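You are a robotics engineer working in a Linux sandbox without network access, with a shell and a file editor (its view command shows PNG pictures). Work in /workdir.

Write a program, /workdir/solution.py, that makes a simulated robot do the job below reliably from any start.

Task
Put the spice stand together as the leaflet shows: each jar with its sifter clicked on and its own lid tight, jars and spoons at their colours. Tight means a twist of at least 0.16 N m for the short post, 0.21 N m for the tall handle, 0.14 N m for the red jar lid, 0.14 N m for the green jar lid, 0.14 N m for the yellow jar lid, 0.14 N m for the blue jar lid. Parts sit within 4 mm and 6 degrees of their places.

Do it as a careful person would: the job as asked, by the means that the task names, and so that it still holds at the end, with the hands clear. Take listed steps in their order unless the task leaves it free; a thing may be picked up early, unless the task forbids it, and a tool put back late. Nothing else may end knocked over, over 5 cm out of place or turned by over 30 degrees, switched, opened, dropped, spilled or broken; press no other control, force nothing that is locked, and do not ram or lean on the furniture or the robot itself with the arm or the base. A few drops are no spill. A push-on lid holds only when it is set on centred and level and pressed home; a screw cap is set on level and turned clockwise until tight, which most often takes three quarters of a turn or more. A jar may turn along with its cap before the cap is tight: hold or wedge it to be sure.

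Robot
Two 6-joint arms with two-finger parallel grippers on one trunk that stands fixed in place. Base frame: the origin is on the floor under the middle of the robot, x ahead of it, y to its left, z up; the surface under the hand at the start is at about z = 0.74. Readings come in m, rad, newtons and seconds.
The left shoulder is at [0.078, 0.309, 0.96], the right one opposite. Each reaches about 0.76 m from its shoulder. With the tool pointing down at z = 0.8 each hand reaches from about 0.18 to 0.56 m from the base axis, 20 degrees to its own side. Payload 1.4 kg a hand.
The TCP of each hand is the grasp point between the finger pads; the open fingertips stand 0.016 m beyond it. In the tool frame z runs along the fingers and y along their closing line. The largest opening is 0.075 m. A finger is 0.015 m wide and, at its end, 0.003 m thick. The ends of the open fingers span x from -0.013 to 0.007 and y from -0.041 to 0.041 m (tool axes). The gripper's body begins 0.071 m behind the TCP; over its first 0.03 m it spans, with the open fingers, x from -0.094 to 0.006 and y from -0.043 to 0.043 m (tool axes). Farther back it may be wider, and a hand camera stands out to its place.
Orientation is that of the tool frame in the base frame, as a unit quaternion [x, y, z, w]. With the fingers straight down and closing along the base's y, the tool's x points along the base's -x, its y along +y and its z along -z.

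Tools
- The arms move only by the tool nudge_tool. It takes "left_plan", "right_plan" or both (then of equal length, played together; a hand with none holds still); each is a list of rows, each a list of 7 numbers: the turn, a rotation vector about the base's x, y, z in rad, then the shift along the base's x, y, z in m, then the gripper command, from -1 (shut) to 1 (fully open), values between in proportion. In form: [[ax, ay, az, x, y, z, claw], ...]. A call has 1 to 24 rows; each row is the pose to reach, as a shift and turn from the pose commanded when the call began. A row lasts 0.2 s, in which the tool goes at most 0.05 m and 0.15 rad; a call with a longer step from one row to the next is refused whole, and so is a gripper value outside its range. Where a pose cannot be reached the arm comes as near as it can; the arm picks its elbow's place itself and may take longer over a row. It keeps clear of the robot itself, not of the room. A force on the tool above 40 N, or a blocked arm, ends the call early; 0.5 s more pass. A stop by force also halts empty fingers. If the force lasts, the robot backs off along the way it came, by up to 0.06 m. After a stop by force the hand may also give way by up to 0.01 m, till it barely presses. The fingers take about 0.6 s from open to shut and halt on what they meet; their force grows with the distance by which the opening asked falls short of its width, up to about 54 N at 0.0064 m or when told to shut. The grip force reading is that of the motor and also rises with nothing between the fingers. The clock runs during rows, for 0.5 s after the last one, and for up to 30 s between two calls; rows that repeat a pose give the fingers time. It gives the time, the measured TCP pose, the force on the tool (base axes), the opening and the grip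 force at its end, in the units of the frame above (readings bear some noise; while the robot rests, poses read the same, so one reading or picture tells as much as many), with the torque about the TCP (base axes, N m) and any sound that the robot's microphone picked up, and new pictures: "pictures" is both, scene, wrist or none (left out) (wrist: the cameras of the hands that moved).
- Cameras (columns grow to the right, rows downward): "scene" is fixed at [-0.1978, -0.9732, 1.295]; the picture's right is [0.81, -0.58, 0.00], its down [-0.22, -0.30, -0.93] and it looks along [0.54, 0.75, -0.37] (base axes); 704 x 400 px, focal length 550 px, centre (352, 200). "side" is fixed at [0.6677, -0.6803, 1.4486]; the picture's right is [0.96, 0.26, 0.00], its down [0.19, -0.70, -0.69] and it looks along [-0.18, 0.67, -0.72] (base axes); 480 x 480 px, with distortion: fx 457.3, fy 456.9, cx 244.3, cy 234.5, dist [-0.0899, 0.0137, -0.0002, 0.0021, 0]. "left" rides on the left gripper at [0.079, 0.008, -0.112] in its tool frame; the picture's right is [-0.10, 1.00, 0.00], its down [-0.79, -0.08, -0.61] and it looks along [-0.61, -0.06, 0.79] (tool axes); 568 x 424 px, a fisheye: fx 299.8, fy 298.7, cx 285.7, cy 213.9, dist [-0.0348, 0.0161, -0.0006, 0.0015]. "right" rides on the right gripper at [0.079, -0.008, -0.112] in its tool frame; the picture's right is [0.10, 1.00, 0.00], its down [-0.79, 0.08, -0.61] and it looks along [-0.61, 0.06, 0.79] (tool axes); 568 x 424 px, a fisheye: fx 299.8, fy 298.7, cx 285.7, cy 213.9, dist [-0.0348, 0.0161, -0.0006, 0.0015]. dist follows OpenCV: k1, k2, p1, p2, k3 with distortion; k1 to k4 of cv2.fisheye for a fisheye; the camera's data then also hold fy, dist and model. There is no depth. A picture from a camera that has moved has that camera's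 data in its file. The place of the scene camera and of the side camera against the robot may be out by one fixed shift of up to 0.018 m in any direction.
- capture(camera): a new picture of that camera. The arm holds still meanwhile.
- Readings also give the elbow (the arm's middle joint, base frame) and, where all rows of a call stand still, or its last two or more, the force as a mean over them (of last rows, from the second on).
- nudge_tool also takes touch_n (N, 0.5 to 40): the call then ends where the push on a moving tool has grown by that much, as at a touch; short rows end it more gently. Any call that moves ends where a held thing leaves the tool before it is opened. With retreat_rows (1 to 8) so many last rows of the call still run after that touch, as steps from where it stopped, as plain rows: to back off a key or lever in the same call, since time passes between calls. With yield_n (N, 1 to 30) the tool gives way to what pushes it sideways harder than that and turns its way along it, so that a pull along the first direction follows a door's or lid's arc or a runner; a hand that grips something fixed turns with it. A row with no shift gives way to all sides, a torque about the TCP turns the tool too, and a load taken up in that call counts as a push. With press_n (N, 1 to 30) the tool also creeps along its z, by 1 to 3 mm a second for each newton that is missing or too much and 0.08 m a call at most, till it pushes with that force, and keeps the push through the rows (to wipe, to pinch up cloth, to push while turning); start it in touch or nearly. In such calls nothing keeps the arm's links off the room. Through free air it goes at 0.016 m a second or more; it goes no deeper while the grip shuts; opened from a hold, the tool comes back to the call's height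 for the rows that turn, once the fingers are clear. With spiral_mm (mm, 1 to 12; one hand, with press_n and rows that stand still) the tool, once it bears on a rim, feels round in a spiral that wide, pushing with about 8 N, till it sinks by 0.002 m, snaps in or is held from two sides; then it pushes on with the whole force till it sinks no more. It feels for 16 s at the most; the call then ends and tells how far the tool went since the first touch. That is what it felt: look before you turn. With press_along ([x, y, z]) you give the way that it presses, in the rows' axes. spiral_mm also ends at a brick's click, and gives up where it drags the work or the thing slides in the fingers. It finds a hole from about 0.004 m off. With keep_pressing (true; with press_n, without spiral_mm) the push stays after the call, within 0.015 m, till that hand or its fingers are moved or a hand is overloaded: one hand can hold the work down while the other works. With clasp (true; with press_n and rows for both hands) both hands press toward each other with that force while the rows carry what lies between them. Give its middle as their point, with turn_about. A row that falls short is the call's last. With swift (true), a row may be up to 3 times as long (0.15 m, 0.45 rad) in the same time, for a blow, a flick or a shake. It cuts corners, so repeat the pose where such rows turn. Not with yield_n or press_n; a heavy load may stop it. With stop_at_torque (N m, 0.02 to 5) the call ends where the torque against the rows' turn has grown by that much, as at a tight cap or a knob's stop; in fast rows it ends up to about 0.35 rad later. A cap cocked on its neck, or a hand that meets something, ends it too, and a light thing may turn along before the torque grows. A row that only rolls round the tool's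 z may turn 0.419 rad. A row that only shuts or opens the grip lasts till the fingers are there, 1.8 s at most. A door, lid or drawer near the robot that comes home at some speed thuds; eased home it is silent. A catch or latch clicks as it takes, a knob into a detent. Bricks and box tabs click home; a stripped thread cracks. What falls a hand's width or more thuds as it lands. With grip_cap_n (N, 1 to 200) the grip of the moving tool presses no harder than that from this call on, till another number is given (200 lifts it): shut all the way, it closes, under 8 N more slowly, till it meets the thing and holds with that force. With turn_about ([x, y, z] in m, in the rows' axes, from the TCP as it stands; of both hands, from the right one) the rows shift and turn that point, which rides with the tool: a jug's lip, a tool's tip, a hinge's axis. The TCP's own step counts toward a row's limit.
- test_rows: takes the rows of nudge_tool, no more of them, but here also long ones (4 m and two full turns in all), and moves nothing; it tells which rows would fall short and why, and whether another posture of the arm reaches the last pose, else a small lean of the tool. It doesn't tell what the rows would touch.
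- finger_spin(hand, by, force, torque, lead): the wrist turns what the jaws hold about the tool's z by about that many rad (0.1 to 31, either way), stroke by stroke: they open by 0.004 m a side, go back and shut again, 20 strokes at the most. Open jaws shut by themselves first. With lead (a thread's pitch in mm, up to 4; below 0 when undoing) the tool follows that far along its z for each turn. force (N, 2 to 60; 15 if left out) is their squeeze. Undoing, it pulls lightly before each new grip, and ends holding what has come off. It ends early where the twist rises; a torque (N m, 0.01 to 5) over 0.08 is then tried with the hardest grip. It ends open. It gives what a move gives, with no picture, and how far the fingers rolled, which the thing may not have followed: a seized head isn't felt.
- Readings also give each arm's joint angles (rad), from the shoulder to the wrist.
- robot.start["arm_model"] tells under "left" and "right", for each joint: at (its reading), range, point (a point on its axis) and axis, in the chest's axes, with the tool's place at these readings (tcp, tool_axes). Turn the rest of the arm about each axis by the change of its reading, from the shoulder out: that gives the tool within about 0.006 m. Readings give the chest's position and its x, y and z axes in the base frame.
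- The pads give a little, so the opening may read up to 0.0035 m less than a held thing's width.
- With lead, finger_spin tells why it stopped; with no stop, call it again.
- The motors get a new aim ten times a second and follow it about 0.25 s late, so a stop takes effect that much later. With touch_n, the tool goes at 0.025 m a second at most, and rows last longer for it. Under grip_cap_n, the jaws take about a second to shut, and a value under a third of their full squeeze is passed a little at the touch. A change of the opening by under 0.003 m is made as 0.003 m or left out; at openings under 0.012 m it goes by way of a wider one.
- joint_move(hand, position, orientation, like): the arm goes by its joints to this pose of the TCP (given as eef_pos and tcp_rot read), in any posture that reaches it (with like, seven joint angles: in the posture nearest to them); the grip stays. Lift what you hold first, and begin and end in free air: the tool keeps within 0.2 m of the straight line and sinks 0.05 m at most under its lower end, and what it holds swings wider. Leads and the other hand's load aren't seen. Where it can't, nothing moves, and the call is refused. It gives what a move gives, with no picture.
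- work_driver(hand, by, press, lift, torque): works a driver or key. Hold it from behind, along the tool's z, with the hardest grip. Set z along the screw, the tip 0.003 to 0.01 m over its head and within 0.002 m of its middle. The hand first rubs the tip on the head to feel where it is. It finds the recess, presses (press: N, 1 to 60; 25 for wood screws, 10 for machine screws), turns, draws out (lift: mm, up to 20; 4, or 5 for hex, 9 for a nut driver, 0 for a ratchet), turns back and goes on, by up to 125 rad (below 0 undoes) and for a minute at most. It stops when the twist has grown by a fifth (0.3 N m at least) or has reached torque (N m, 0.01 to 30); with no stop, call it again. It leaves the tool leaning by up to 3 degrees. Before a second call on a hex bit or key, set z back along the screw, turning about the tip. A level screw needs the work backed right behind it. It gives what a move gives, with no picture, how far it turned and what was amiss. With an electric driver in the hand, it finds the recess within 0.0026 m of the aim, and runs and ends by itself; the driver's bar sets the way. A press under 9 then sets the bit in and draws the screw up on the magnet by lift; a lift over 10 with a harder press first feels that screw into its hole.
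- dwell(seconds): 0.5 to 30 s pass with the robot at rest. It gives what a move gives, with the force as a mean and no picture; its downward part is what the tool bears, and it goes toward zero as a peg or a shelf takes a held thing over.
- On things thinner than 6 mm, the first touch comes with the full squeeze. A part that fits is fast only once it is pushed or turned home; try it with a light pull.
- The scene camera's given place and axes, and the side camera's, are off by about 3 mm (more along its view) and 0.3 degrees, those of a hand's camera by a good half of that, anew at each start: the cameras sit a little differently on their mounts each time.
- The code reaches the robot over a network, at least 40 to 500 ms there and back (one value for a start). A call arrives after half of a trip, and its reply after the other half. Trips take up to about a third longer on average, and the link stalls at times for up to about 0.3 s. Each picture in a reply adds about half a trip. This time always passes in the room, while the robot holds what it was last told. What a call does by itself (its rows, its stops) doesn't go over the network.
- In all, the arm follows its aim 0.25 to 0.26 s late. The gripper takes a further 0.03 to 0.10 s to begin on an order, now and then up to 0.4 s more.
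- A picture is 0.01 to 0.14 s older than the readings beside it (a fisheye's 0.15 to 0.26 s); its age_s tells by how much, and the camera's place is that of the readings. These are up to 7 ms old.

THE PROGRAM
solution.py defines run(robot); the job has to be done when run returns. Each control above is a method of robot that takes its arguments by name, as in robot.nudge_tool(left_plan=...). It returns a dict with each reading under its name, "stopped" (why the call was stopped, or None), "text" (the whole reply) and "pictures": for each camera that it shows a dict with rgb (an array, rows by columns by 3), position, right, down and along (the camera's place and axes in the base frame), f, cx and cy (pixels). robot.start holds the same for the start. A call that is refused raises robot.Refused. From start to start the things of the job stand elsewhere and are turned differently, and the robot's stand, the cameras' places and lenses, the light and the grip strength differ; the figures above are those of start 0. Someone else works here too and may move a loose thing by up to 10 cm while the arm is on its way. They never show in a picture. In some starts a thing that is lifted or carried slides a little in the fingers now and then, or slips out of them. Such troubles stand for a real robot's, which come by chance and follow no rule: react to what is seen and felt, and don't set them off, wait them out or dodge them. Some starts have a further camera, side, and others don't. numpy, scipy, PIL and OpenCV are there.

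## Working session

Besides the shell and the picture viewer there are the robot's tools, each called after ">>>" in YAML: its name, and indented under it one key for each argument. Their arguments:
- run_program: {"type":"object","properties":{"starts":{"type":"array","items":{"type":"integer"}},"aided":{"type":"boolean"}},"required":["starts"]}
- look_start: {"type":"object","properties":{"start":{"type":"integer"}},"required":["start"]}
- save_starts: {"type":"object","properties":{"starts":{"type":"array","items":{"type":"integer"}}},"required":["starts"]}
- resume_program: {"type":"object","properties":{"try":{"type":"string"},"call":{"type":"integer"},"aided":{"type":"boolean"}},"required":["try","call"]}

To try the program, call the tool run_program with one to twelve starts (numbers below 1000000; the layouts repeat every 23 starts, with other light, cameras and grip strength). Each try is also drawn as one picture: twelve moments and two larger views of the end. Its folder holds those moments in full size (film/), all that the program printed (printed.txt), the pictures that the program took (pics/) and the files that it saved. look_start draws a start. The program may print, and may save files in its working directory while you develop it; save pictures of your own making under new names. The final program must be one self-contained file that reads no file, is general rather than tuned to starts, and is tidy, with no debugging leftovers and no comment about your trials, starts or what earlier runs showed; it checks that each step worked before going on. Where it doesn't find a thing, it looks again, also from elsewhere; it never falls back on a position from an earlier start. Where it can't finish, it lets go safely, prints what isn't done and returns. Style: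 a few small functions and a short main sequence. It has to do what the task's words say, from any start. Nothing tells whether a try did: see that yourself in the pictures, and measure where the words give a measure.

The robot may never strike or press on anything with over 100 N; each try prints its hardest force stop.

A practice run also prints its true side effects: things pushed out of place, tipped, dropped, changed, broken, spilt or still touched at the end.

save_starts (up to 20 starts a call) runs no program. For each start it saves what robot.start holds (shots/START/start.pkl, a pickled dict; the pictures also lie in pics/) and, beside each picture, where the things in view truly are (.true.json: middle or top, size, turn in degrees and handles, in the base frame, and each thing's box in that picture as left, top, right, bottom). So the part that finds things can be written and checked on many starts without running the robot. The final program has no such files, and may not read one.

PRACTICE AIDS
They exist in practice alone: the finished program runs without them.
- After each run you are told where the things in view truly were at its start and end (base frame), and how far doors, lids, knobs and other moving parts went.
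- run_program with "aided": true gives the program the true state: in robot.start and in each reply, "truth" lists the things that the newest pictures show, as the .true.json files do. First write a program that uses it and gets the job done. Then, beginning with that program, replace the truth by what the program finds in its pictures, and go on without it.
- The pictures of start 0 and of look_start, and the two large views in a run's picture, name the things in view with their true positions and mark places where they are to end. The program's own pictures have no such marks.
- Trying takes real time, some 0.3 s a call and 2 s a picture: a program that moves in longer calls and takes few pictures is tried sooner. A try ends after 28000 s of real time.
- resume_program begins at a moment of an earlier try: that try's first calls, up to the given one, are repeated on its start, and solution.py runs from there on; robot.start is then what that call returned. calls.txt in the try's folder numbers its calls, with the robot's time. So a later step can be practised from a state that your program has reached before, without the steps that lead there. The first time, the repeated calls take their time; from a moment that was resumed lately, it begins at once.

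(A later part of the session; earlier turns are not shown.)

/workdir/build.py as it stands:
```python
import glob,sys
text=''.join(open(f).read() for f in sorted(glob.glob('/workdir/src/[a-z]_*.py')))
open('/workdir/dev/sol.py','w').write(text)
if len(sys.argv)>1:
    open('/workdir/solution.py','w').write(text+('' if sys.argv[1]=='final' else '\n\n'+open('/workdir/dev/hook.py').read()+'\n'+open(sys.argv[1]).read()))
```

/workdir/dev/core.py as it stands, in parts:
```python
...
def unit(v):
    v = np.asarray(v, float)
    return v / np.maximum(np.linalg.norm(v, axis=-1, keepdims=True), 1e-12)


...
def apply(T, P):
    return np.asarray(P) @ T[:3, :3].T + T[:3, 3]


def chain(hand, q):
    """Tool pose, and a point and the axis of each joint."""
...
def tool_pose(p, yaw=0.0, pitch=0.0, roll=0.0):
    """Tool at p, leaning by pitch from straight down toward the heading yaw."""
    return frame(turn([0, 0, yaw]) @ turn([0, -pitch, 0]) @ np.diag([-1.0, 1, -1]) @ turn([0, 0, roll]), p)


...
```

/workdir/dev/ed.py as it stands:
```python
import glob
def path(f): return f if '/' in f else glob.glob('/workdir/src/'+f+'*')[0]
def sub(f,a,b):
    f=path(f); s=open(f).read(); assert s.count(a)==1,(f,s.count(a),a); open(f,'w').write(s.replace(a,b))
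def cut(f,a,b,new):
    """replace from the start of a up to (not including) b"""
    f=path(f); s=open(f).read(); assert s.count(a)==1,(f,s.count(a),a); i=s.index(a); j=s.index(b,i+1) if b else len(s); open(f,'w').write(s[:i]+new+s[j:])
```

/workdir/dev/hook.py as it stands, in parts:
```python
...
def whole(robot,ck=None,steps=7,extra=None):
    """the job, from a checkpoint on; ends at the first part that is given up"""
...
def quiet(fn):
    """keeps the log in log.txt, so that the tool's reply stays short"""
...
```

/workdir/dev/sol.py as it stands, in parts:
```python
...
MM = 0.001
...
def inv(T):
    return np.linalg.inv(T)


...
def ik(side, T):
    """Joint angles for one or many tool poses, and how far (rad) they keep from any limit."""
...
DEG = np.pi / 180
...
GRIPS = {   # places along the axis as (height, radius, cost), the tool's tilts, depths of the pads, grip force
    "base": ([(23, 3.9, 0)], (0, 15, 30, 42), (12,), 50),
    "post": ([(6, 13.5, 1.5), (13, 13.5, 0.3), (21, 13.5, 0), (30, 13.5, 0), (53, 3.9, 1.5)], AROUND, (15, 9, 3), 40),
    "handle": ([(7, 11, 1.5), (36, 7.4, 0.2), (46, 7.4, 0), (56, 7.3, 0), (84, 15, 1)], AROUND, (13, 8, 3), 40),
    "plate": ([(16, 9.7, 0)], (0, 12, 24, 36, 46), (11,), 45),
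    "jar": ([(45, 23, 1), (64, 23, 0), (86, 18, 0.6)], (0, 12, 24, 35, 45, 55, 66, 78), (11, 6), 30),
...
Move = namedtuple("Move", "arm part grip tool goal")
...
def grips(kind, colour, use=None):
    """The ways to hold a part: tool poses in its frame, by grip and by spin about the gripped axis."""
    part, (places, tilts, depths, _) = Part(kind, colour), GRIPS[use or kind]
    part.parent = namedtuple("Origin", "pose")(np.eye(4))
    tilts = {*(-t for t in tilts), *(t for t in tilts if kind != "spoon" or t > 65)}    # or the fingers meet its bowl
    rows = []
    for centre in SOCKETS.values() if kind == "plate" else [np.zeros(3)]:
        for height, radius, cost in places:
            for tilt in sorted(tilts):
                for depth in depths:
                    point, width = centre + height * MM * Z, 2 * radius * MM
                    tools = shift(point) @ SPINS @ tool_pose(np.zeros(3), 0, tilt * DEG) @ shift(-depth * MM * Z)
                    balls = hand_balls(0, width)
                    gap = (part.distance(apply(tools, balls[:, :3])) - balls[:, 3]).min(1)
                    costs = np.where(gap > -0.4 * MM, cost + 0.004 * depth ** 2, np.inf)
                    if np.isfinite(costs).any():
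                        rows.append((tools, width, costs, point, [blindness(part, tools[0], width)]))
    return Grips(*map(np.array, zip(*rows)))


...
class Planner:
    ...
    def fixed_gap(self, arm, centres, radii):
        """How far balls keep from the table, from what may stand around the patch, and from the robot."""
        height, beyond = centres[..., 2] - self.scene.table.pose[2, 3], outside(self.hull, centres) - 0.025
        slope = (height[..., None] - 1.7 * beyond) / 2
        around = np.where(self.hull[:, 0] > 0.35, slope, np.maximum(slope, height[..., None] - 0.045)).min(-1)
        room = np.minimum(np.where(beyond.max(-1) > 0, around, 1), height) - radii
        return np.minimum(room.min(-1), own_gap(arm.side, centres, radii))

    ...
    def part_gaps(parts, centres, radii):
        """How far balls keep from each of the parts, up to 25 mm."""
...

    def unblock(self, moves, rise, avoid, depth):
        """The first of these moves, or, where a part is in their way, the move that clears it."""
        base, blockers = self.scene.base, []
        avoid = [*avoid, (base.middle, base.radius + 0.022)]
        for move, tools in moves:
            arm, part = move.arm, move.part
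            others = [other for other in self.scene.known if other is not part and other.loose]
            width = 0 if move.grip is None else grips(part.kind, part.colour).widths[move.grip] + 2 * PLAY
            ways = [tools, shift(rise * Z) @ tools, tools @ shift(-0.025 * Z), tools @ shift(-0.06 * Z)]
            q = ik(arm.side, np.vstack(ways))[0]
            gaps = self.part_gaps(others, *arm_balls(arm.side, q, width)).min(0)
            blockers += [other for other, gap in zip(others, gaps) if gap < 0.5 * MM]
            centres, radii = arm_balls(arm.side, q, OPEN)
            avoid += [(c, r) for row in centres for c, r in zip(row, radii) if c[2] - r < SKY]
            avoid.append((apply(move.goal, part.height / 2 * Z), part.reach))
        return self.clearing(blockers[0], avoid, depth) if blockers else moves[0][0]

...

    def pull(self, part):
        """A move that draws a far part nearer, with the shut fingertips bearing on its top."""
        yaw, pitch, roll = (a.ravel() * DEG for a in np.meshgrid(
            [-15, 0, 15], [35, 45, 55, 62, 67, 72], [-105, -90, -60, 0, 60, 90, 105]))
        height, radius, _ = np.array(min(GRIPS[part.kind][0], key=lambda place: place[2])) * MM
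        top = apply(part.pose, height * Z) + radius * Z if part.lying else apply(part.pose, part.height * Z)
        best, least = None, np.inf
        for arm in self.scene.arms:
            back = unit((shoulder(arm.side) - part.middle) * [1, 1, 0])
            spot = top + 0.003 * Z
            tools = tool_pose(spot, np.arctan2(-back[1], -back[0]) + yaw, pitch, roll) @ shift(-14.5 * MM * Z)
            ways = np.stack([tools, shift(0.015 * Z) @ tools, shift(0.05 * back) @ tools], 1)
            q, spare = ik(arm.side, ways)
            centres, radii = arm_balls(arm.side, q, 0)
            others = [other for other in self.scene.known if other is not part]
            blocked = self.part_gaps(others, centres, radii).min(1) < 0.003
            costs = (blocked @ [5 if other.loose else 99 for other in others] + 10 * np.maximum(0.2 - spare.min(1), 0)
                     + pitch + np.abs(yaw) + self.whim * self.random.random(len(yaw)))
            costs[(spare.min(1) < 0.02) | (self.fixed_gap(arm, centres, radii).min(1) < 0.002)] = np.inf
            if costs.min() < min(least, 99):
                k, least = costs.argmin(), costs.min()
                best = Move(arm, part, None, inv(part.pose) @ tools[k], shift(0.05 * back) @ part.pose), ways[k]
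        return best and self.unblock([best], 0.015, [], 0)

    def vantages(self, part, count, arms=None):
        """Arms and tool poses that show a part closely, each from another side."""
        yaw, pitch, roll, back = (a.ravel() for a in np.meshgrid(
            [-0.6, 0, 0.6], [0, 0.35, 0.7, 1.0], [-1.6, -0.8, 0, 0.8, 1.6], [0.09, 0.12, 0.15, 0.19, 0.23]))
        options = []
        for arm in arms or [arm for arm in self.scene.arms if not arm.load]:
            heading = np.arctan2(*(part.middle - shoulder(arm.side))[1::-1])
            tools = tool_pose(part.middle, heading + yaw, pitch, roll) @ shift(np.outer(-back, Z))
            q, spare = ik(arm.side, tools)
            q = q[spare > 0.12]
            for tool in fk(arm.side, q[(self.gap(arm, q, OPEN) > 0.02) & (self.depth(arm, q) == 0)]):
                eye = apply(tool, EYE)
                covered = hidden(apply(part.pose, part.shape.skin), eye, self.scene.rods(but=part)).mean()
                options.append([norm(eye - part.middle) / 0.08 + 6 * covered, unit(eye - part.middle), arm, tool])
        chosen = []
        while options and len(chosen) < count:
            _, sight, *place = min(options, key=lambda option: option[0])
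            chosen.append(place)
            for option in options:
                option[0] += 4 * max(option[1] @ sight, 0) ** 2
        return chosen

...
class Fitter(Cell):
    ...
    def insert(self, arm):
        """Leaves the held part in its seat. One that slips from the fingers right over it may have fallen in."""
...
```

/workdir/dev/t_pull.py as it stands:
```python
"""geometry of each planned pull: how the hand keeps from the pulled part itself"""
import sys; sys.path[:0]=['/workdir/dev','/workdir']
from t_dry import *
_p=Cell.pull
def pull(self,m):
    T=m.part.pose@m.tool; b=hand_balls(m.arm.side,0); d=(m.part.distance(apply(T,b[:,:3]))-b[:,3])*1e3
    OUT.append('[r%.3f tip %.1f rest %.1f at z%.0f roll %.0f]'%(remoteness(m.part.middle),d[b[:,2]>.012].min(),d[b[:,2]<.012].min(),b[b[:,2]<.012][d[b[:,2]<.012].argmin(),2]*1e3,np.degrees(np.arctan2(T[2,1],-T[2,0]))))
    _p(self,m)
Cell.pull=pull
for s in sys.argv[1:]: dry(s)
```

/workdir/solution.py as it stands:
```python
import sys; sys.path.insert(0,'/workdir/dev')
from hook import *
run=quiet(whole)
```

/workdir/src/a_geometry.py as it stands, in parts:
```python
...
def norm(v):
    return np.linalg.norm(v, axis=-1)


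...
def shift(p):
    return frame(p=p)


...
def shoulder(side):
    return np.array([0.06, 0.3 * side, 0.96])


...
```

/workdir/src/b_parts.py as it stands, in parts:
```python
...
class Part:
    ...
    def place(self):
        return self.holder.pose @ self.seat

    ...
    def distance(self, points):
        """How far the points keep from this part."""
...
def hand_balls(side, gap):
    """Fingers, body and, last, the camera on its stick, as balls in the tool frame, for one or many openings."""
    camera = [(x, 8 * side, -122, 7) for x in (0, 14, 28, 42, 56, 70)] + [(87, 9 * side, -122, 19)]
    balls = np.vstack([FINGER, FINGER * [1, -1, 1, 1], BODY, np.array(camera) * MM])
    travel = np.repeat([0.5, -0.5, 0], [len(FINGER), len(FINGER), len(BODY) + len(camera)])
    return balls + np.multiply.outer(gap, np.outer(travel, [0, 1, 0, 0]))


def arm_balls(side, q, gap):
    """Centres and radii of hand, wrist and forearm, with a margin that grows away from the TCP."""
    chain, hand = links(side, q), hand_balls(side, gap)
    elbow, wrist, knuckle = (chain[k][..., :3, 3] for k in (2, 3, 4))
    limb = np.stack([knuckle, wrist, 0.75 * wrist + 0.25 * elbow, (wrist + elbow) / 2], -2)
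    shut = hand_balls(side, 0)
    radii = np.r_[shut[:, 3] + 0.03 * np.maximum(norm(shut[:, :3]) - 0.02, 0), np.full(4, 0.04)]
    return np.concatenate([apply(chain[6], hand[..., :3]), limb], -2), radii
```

```bash
cd /workdir && for r in 049_start134 049_start126; do echo == $r; awk '/PULL/{f=1} f&&/MOUNT/{exit} f' runs/$r/log.txt | cut -c1-170 | grep -v -E "wander|lost: \[\]|grip 0" | head -70; done; cat dev/sheet.py
```

```text
== 049_start134
[191 485s] CARRY l green lid PULL t55 p55 i52 -> up [0.7, 0.0]
[196 504s]   look green lid 0.95 moved [-0.   0.1 -0.2] 0.0deg low:
[198 511s]   look yellow jar 0.81 moved [-0.  0. -0.] 0.0deg low: blue lid 0.42
[201 519s]   look green lid 0.81 moved [-0.2  0.2  0.2] 0.0deg low:
[202 521s]   settle 1 [1.4 0.4 1.6] bias [ 2.3  3.7 -9.5  3.1  2.6  3.2] spare 0.08
[203 522s]   look green lid 0.00 moved [0. 0. 0.] 0.0deg low: blue jar 0.08 post 0.25
[204 524s]   push [-0. -0. -3.] off [3.3 1.1 9.6] rot [-0.4 -1.1  0.8] F [-3.2, 1.5, 5.4] Mz -0.10 axis -0.11
[205 528s]   push [-1.  1. -3.] off [-13.8  -3.9 -23.4] rot [ 1.3  3.9 -0.5] F [5.8, -4.0, -0.2] Mz 0.15 axis 0.15
[209 532s]   look green lid 0.15 moved [-0.   0.   0.1] 0.0deg low: post 0.23
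[209 532s] SEARCH
[245 603s]   find green lid 0.67 [0.722, -0.024] up 16
[254 628s]   find post 0.33 [0.603, 0.016] axis -6 3
[254 628s]   look post 0.88 moved [ 0.1  0.1 -0. ] 1.8deg low: green lid 0.35 blue lid 0.37
[254 628s]   look post 0.79 moved [-0.5  0.   0.1] 0.0deg low:
[254 628s]   look post 0.64 moved [-0.3 -0.   0. ] 0.0deg low:
[254 628s] CARRY l green lid PULL t55 p55 i52 -> up [0.67, -0.01]
[258 646s]   look green lid 0.14 moved [ 0.  0. -0.] 0.0deg low:
[261 656s]   look green lid -1.00 moved [ 0. -0.  0.] 0.0deg low:
[262 659s]   settle 1 [0.8 0.4 1.1] bias [ 0.3  2.7 -5.2  3.2  1.3  0.3] spare 0.18
[263 659s]   look green lid -1.00 moved [0. 0. 0.] 0.0deg low: blue jar 0.13 post 0.43
[264 662s]   push [-0. -0. -3.] off [ -6.1   2.4 -11.1] rot [1.2 2.3 0.4] F [-2.2, 0.5, 4.9] Mz -0.01 axis -0.00
[265 665s]   push [-1.  1. -3.] off [-4.9 -2.6 -7.5] rot [ 0.4  1.3 -0.4] F [7.0, -3.8, 0.7] Mz 0.09 axis 0.09
[269 670s]   look green lid 0.00 moved [-0.  0.  0.] 0.0deg low: post 0.15
[269 670s] SEARCH
[305 741s]   find green lid 0.87 [0.748, -0.03] up 16
[314 766s]   find post 0.34 [0.565, 0.039] axis -5 3
[314 766s]   look post 0.78 moved [-0.1  0.2 -0. ] 0.3deg low:
[314 766s]   look post 0.76 moved [-0.2  0.1  0.1] 0.0deg low:
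[314 766s]   look post 0.80 moved [-0.1  0.1 -0.1] 0.0deg low: sifter 0.47
[314 766s] CARRY r yellow jar h64 t-24 p23 i0 -> up [0.54, -0.14]
[318 785s]   look yellow jar 0.86 moved [ 0.  0. -0.] 0.0deg low:
[320 788s]   look yellow jar 0.81 moved [ 0.  0. -0.] 0.0deg low:
[321 789s]   settle 1 [-0.7 -0.7 -1.5] bias [ 2.4  1.4 -6.7  8.1  0.5 -0.7] spare 0.33
[322 791s]   grip 45.1 F 26
[324 794s]   look yellow jar 0.81 moved [-0.5 -0.8 -0.7] 0.3deg low:
[326 798s]   look yellow jar 0.79 moved [-0.1  1.5  0. ] 0.2deg low:
[328 801s]   look yellow jar 0.76 moved [-0.5  0.   0.2] 0.1deg low:
[330 803s]   push at [-114.5 -418.1   26.9] F [-6.1, -3.0, 4.9]
[334 808s]   look yellow jar 0.77 moved [ 0.5 -1.  -0. ] 0.1deg low:
[334 808s] CARRY l green lid PULL t67 p67 i67 -> up [0.7, -0.01]
[338 824s]   look green lid 0.94 moved [ 0.   0.1 -0. ] 0.0deg low:
[341 832s]   look yellow jar 0.77 moved [ 0.2  0.  -0.1] 0.1deg low: blue lid 0.43
[344 841s]   look green lid -1.00 moved [-0.1  0.  -0. ] 0.0deg low:
[345 843s]   settle 1 [1.3 0.4 2.2] bias [ 0.1  2.4 -6.   4.3 -3.4 -1.5] spare 0.14
[346 844s]   look green lid -1.00 moved [0. 0. 0.] 0.0deg low: blue jar 0.11
[347 846s]   push [-0. -0. -3.] off [ 0.8 -0.5  7.3] rot [ 0.  -0.2 -0. ] F [-4.8, 2.0, 6.3] Mz -0.09 axis -0.11
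[348 850s]   push [-1.  1. -3.] off [-4.5 -4.4 -7.1] rot [ 0.6  0.9 -0.4] F [6.0, -2.8, 0.0] Mz 0.05 axis 0.05
[352 854s]   look green lid -1.00 moved [-0.  0.  0.] 0.0deg low:
[352 854s] SEARCH
[387 922s] CARRY l green lid PULL t55 p55 i52 -> up [0.67, 0.01]
[391 938s]   look green lid 0.93 moved [ 0.2 -0.1 -0. ] 0.0deg low:
[393 944s]   look yellow jar 0.84 moved [-0.   0.  -0.1] 0.0deg low:
[396 952s]   look green lid 0.97 moved [ 0.2  0.  -0.1] 0.0deg low:
[397 954s]   settle 1 [0.7 0.4 0.9] bias [ 0.   1.4 -1.5 -1.1  0.   0.2] spare 0.24
[398 955s]   look green lid 0.75 moved [-0.1 -0.2  0. ] 0.0deg low:
[399 957s]   push [-0. -0. -3.] off [-0.1 -0.2  1.2] rot [0.1 0.2 0. ] F [-8.9, 2.5, 5.5] Mz 0.06 axis 0.08
[400 960s]   push [-1.  1. -3.] off [-1.8 -1.8 -1.2] rot [ 0.1  0.3 -0.7] F [5.6, -3.4, 1.3] Mz 0.04 axis 0.04
[404 965s]   look green lid 0.92 moved [10.9  0.3  0. ] 0.0deg low:
== 049_start126
[176 434s] CARRY l green lid PULL t-62 p62 i50 -> up [0.69, 0.08]
[180 453s]   look green lid 1.00 moved [ 0.1 -0.1 -0.1] 0.0deg low:
[182 459s]   look yellow jar 0.82 moved [-0.  0. -0.] 0.0deg low:
[185 467s]   look green lid 0.95 moved [-0.1  0.1 -0.1] 0.0deg low:
[186 470s]   settle 1 [-0.3  0.5  2.3] bias [ 1.5  3.1 -4.2 -2.9  2.9  1.6] spare 0.27
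[187 471s]   look green lid 0.98 moved [-0.1  0.1  0. ] 0.0deg low:
[188 473s]   push [-0. -0. -3.] off [ 0.6 -0.9  3.3] rot [ 0.  -0.1  0.3] F [-3.1, 2.0, 5.5] Mz -0.10 axis -0.11
[189 477s]   push [-1.  0. -3.] off [-10.6  -2.  -17.1] rot [ 0.6  3.1 -0.8] F [4.5, -3.3, 1.1] Mz 0.13 axis 0.13
[193 484s]   look green lid 0.08 moved [-0.  0. -0.] 0.0deg low: post 0.17
[193 484s] SEARCH
[227 559s]   find green lid 0.91 [0.735, 0.066] up 16
[227 559s]   find yellow spoon 0.34 [0.287, 0.242] axis 146 16
[239 601s]   find post 0.43 [0.637, 0.12] axis -55 3
[239 601s]   look post 0.76 moved [-0.6 -0.1  0. ] 0.1deg low:
[239 601s]   look post 0.64 moved [-0.1  0.1  0. ] 0.2deg low: plate 0.39
[239 601s]   look post 0.86 moved [ 0.  -0.1 -0. ] 0.1deg low:
[239 601s] CARRY l green lid PULL t55 p55 i52 -> up [0.69, 0.08]
[242 616s]   look green lid 1.00 moved [-0.  0. -0.] 0.0deg low:
[245 626s]   look green jar 0.07 moved [-0.  0. -0.] 0.0deg low: red jar 0.31
[245 626s] TROUBLE something has been moved
[248 631s] SEARCH
[282 708s]   find green jar 0.56 [0.496, -0.047] up 16
[282 708s]   find yellow spoon 0.27 [0.286, 0.24] axis 139 16
[282 708s] CARRY l green lid PULL t-55 p55 i45 -> up [0.69, 0.08]
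[286 726s]   look green lid 1.00 moved [ 0.  0. -0.] 0.0deg low:
[288 731s]   look green jar 0.77 moved [-1.4  0.8 -0. ] 0.1deg low:
[290 737s]   look green lid 1.00 moved [-0.   0.   0.1] 0.0deg low:
[291 740s]   settle 1 [0.3 0.1 1.4] bias [-0.2 -1.6  0.6 -2.6 -2.   0.7] spare 0.20
[292 741s]   look green lid 0.91 moved [-0.1  0.1  0.1] 0.0deg low:
[293 744s]   push [-0. -0. -3.] off [-0.3 -1.   3.5] rot [-0.   0.2 -0.2] F [-2.5, 0.4, 5.1] Mz 0.03 axis 0.04
[294 747s]   push [-1.  0. -3.] off [-12.3   1.9 -20.3] rot [ 0.5  3.3 -1. ] F [5.8, -2.1, -0.3] Mz 0.04 axis 0.04
[298 754s]   look green lid 0.05 moved [ 0.  -0.   0.1] 0.0deg low:
[298 754s] SEARCH
[333 838s]   find green lid 0.68 [0.72, 0.063] up 16
[333 838s]   find yellow spoon 0.24 [0.289, 0.243] axis 155 16
[333 838s] CARRY l green lid PULL t45 p45 i43 -> up [0.67, 0.08]
[337 856s]   look green lid 0.24 moved [0. 0. 0.] 0.0deg low:
[339 859s]   look green lid 0.33 moved [ 0.  -0.   0.1] 0.0deg low:
[340 862s]   settle 1 [0.6 0.5 0.2] bias [-1.7  1.4  0.4 -5.3 -0.6  1.5] spare 0.23
[341 863s]   look green lid 0.06 moved [-0.  0.  0.] 0.0deg low:
[342 865s]   push [-0. -0. -3.] off [ -9.9   3.9 -19.1] rot [1.4 3.  0.1] F [-8.8, 3.5, 5.4] Mz 0.05 axis 0.05
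[343 869s]   push [-1.  1. -3.] off [ 2.  -1.6 -0.4] rot [-0.  -0.7 -0.4] F [7.7, -4.0, 0.4] Mz 0.05 axis 0.05
[347 875s]   look green lid 0.00 moved [ 0. -0. -0.] 0.0deg low:
[347 875s] SEARCH
[383 960s]   find green lid 0.86 [0.739, 0.043] up 16
[383 960s]   find yellow spoon 0.31 [0.287, 0.243] axis 149 16
[383 960s] CARRY l green lid PULL t-62 p62 i50 -> up [0.69, 0.06]
[387 978s]   look green lid 1.00 moved [-0.3 -0.4 -0. ] 0.0deg low: post 0.12
[389 984s]   look green jar 0.77 moved [-0.  0. -0.] 0.0deg low: post 0.20
[392 993s]   look green lid 1.00 moved [ 0.2 -0.1  0. ] 0.0deg low: post 0.16
[393 996s]   settle 1 [ 0.4 -0.7  1.3] bias [-0.1 -0.7 -1.3  0.   1.8  0.3] spare 0.23
[394 997s]   look green lid 1.00 moved [-0.   0.1  0. ] 0.1deg low: post 0.19
[395 999s]   push [-0. -0. -3.] off [0.5 0.3 3.2] rot [0.1 0.1 0.3] F [-6.0, 2.3, 5.7] Mz -0.01 axis -0.01
[396 1003s]   push [-1.  1. -3.] off [-0.8 -0.9 -0.9] rot [-0.3 -0.  -0.3] F [5.3, -2.2, 0.7] Mz 0.06 axis 0.06
[400 1010s]   look green lid 1.00 moved [ 4.6 -2.7  0. ] 0.0deg low: post 0.17
import sys,glob,cv2,numpy as np
# sheet.py run first last [cols] [scale]
run,a,b=sys.argv[1],int(sys.argv[2]),int(sys.argv[3]); cols=int(sys.argv[4]) if len(sys.argv)>4 else 3; sc=float(sys.argv[5]) if len(sys.argv)>5 else .6
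ims=[cv2.resize(cv2.imread(f),None,fx=sc,fy=sc,interpolation=cv2.INTER_AREA) for f in sorted(glob.glob(f'/workdir/runs/{run}/v/*.jpg')) if a<=int(f[-8:-4])<=b][:16]
ims+=[ims[0]*0]*(-len(ims)%cols)
cv2.imwrite('/workdir/pics/sheet.jpg',np.vstack([np.hstack(ims[i:i+cols]) for i in range(0,len(ims),cols)]))
```

```bash
cd /workdir && python3 dev/sheet.py 049_start134 196 269 3 0.55 && ls runs/049_start134/v | awk -F. '$1>=196&&$1<=269' | tr '\n' ' '
```

```text
0196.jpg 0198.jpg 0201.jpg 0203.jpg 0209.jpg 0254.jpg 0258.jpg 0261.jpg 0263.jpg 0269.jpg 
```

View /workdir/pics/sheet.jpg

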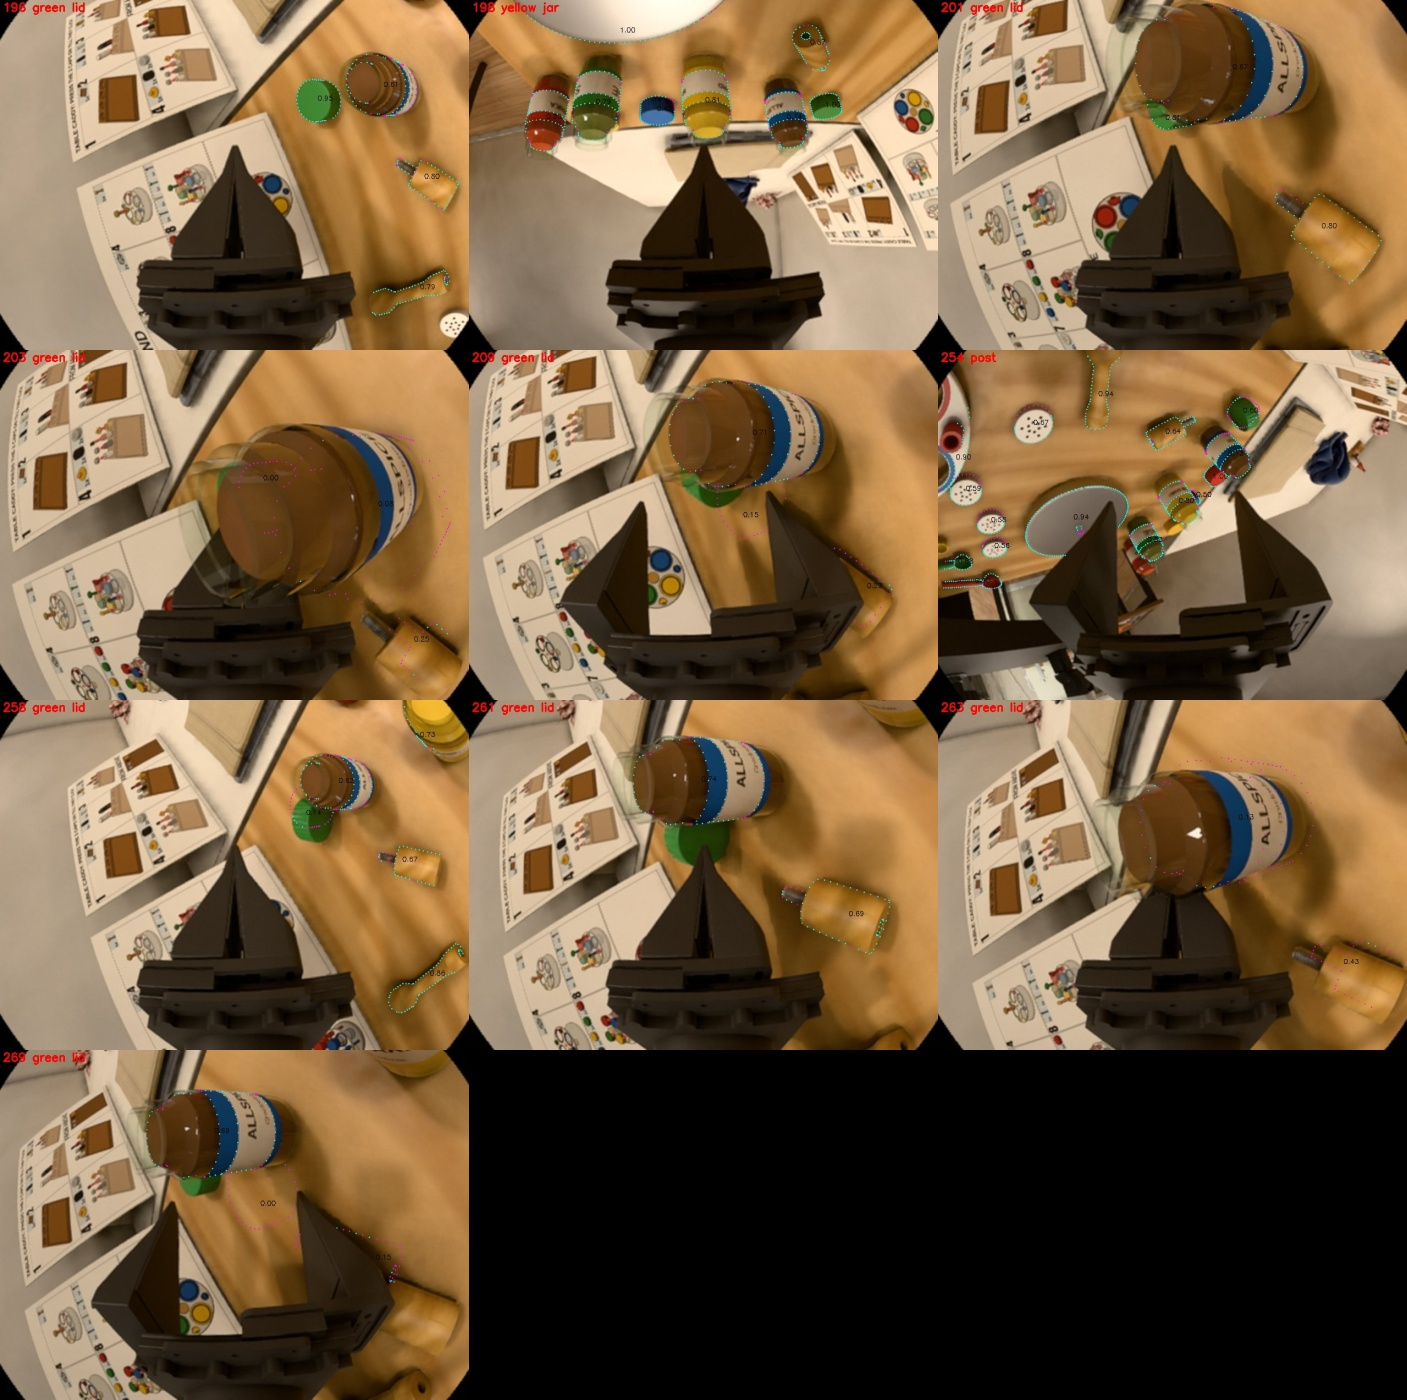

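```bash
cd /workdir
cat > /tmp/e1.py <<'E'
import sys; sys.path.insert(0,'/workdir/dev')
from ed import *
sub('b_','''    limb = np.stack([knuckle, wrist, 0.75 * wrist + 0.25 * elbow, (wrist + elbow) / 2], -2)
    shut = hand_balls(side, 0)
    radii = np.r_[shut[:, 3] + 0.03 * np.maximum(norm(shut[:, :3]) - 0.02, 0), np.full(4, 0.04)]
    return np.concatenate([apply(chain[6], hand[..., :3]), limb], -2), radii''',
'''    limb = np.stack([knuckle, wrist, 0.75 * wrist + 0.25 * elbow, (wrist + elbow) / 2], -2)
    motor, shut = apply(chain[4], np.outer([0.045, 0.08], X)), hand_balls(side, 0)
    radii = np.r_[shut[:, 3] + 0.03 * np.maximum(norm(shut[:, :3]) - 0.02, 0), np.full(4, 0.04), np.full(2, 0.037)]
    return np.concatenate([apply(chain[6], hand[..., :3]), limb, motor], -2), radii''')
sub('f_','''                for depth in depths:
''','''                for depth in np.minimum(depths, 11 if kind == "post" and radius < 4 else 99):   # or its stud pops out
''')
sub('f_','''    def unblock(self, moves, rise, avoid, depth):''','''    def unblock(self, moves, rise, avoid, depth, room=0.5 * MM):''')
sub('f_','''            blockers += [other for other, gap in zip(others, gaps) if gap < 0.5 * MM]
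''','''            skin = apply(move.goal, part.shape.skin)
            blockers += [other for other, gap in zip(others, gaps) if min(gap, other.distance(skin).min()) < room]
''')
cut('f_','    def pull(self, part):','    def vantages(','''    def pull(self, part):
        """A move that draws a far part nearer with the shut fingertips. They bear on its top beyond the middle,
        or it would tip up or roll away."""
        yaw, pitch, roll, beyond = (a.ravel() * scale for scale, a in zip((DEG, DEG, DEG, MM), np.meshgrid(
            [-15, 0, 15], [35, 45, 55, 62, 67, 72], [-105, -90, -60, 0, 60, 90, 105], [4, 8, 13])))
        height, radius, _ = np.array(min(GRIPS[part.kind][0], key=lambda place: place[2])) * MM
        top = apply(part.pose, height * Z) + radius * Z if part.lying else apply(part.pose, part.height * Z)
        others, best, least = [other for other in self.scene.known if other is not part], None, 99
        for arm in self.scene.arms:
            back = unit((shoulder(arm.side) - part.middle) * [1, 1, 0])
            spots = top + 0.003 * Z - np.outer(beyond, back)
            steps = shift(np.outer(1.6 * beyond + 0.025 * (not part.lying), back))
            tools = tool_pose(spots, np.arctan2(-back[1], -back[0]) + yaw, pitch, roll) @ shift(-14.5 * MM * Z)
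            ways = np.stack([tools, shift(0.015 * Z) @ tools, steps @ tools], 1)
            q, spare = ik(arm.side, ways)
            centres, radii = arm_balls(arm.side, q, 0)
            blocked = self.part_gaps(others, centres, radii).min(1) < 0.008
            costs = (blocked @ [2 if other.loose else 99 for other in others] + 10 * np.maximum(0.2 - spare.min(1), 0)
                     + pitch + np.abs(yaw) + 0.03 / beyond + self.whim * self.random.random(len(yaw)))
            costs[(spare.min(1) < 0.02) | (self.fixed_gap(arm, centres, radii).min(1) < 0.002)] = np.inf
            if costs.min() < least:
                k, least = costs.argmin(), costs.min()
                best = Move(arm, part, None, inv(part.pose) @ tools[k], steps[k] @ part.pose), ways[k]
        return best and self.unblock([best], 0.015, [], 0, 0.008)

''')
E
python3 /tmp/e1.py && python3 build.py && awk 'length>120' src/*.py
sed -i "s/OUT.append('\[r%.3f tip/OUT.append('[step %.0f spare %.2f]'%(1e3*norm((m.goal-m.part.pose)[:3,3]),ik(m.arm.side,T)[1])); OUT.append('[r%.3f tip/" dev/t_pull.py
export OMP_NUM_THREADS=1 OPENBLAS_NUM_THREADS=1; ls runs/*/ck_*s.pkl | wc -l; for r in 053_start142 046_start96 049_start134 041_start88 049_start126 053_start149 046_start94 053_start140; do ls runs/$r/ck_*s.pkl | sed 's/runs\///;s/.pkl//'; done | timeout 570 xargs -P2 -n1 python3 dev/t_pull.py 2>&1 | cut -c1-1200
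```

```text
72
053_start142/ck_0056s l:sifter h5 t-0 p0>up l:base h23 t-0 p0>up[0.41 0.04] | r:red lid h12 t-40 p40>up l:yellow jar h64 t-45 p45>up l:blue jar h64 t-55 p55>up r:green lid PULL p67 [step 46 spare 0.07] [r0.752 tip -0.1 rest 0.6 at z11 roll 90] r:green lid PULL p55 [step 46 spare 0.26] [r0.706 tip -1.1 rest -0.3 at z11 roll -105] r:green spoon h58 t62 p29 i15>ly r:yellow spoon h58 t76 p13>ly l:blue spoon h58 t-90 p0>ly l:yellow jar h64 t-45 p45>up l:post h53 t-105 p56 i55>ly (l195/0) | (l135/15) | (l90/10) (l60/0) (l90/30) (l90/10) | r:yellow spoon h58 t-90 p2>ly {l-30 of -30 w12 t14} {r60 of 60 w10 t14} {r-30 of -30 w18 t14} r:green spoon h58 t76 p18 i15>ly {r60 of 60 w14 t28}  133s
046_start96/ck_0056s l:sifter h5 t-0 p0>up l:base h23 t-0 p0>up[0.41 0.04] | r:red lid h12 t-40 p40>up l:yellow jar h64 t-45 p45>up l:blue jar h64 t-55 p54>up r:green lid PULL p67 [step 46 spare 0.08] [r0.752 tip -0.1 rest 0.6 at z11 roll 90] r:green lid PULL p55 [step 46 spare 0.26] [r0.706 tip -1.1 rest -0.3 at z11 roll -105] r:green spoon h58 t55 p32>ly r:yellow spoon h58 t76 p13>ly l:blue spoon h58 t-90 p0>ly l:yellow jar h64 t-55 p55>up l:blue jar h64 t-55 p55>up l:post h53 t-105 p56 i55>ly (l195/0) | (l135/15) | (l90/30) (l90/10) (l60/0) (l90/10) | {r60 of 60 w10 t14} {r-30 of -30 w18 t14} {r45 of 45 w14 t28} r:yellow spoon h58 t-90 p2>ly {l-45 of -45 w12 t14}  144s
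041_start88/ck_0057s l:sifter h5 t-0 p0>up l:base h23 t-0 p0>up[ 0.41 -0.05] | r:yellow jar h64 t-24 p24>up r:blue jar h64 t-55 p55>up r:green lid PULL p62 [step 46 spare 0.15] [r0.739 tip -0.1 rest 1.0 at z11 roll 90] r:green lid PULL p45 [step 46 spare 0.20] [r0.693 tip -0.8 rest 0.7 at z11 roll 105] r:post h21 t-120 p33 i15>ly (r195/0) | (r135/15) | (r90/10) (r60/0) (r90/30) (r90/10) | {l-60 of -60 w12 t28} {r15 of 15 w10 t14} {r30 of 30 w18 t0} {r15 of 15 w14 t14}  92s
049_start134/ck_0151s l:sifter h5 t-0 p0>up r:base h23 t-0 p0>up[ 0.41 -0.05] | r:yellow jar h64 t-24 p24>up r:blue jar h64 t-55 p55>up r:green lid PULL p62 [step 46 spare 0.16] [r0.738 tip -0.0 rest 1.0 at z11 roll 90] r:green lid PULL p45 [step 46 spare 0.20] [r0.692 tip -0.7 rest 0.7 at z11 roll 105] r:post h21 t-120 p33 i15>ly (r195/0) | l:blue jar h64 t-35 p35>up (r135/15) | (r90/30) (r90/10) (r45/0) | l:yellow spoon h58 t-90 p1>ly {r60 of 60 w12 t14} {r30 of 30 w10 t14} {l-45 of -45 w18 t28} {l15 of 15 w14 t14}  106s
049_start126/ck_0056s l:sifter h5 t-0 p0>up l:handle h84 t65 p22>up l:base h23 t15 p15>up[0.42 0.06] | l:post h30 t-131 p41>ly l:green lid PULL p62 [step 46 spare 0.18] [r0.721 tip -1.8 rest -0.6 at z11 roll -60] l:green spoon h58 t-90 p15 i15>ly l:post h21 t-90 p15 i15>ly (l195/0) | (l120/15) | (l90/30) (l60/10) (l90/10) | {r45 of 45 w10 t14} {r-30 of -30 w18 t14} l:green spoon h58 t-90 p15 i15>ly {r60 of 60 w14 t28}  95s
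053_start149/ck_0055s l:sifter h5 t-0 p0>up l:handle h84 t65 p22>up l:base h23 t15 p15>up[0.42 0.06] | l:post h30 t-131 p41>ly l:green lid PULL p62 [step 46 spare 0.19] [r0.719 tip -1.8 rest -0.6 at z11 roll -60] l:green spoon h58 t-90 p15 i15>ly l:post h30 t90 p0>ly (l195/0) | (l120/15) | (l90/30) (l60/10) (l90/10) | l:yellow spoon h58 t90 p2>ly {l-45 of -45 w12 t14} {r45 of 45 w10 t14} {l-30 of -30 w18 t14} l:green spoon h58 t76 p18 i15>ly {r60 of 60 w14 t28}  96s
053_start140/ck_0067s r:red jar h64 t-35 p35>up r:base h23 t-15 p15>up[ 0.44 -0.07] | r:yellow jar h64 t-35 p35>up r:green lid PULL p55 [step 46 spare 0.24] [r0.710 tip -1.1 rest -0.3 at z11 roll -105] r:blue jar h64 t-55 p54>up r:post h53 t53 p59 i50>ly (r210/0) | r:red jar h64 t-45 p45>up r:handle h56 t-131 p52 i30>ly r:handle h46 t-120 p33>ly (r120/15) | (r90/10) (r90/30) (r75/0) | {r90 of 90 w12 t14} {r45 of 45 w18 t14} {r0 of 0 w14 t14}  87s
046_start94/ck_0054s r:red jar h64 t-35 p35>up r:base h23 t-15 p15>up[ 0.44 -0.07] | r:yellow jar h64 t-35 p35>up r:green lid PULL p55 [step 46 spare 0.22] [r0.714 tip -1.1 rest -0.3 at z11 roll -105] r:blue jar h64 t-55 p54>up r:post h53 t53 p59 i50>ly (r210/0) | r:blue jar h64 t-45 p45>up r:red jar h64 t-35 p35>up r:handle h56 t-131 p52 i30>ly (r120/15) | (r90/10) (r75/10) (r90/30) (r75/0) | {r90 of 90 w12 t14} {r60 of 60 w18 t14} l:green spoon h58 t90 p3>ly {r-30 of -30 w14 t14} l:blue spoon h58 t-90 p15 i15>ly {r-60 of -60 w10 t28}  101s
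```

```bash
cd /workdir && cat > solution.py <<'E'
import sys; sys.path.insert(0,'/workdir/dev')
from hook import *
run=quiet(lambda robot: whole(robot,steps=1))
E
```

```text
(no output)
```

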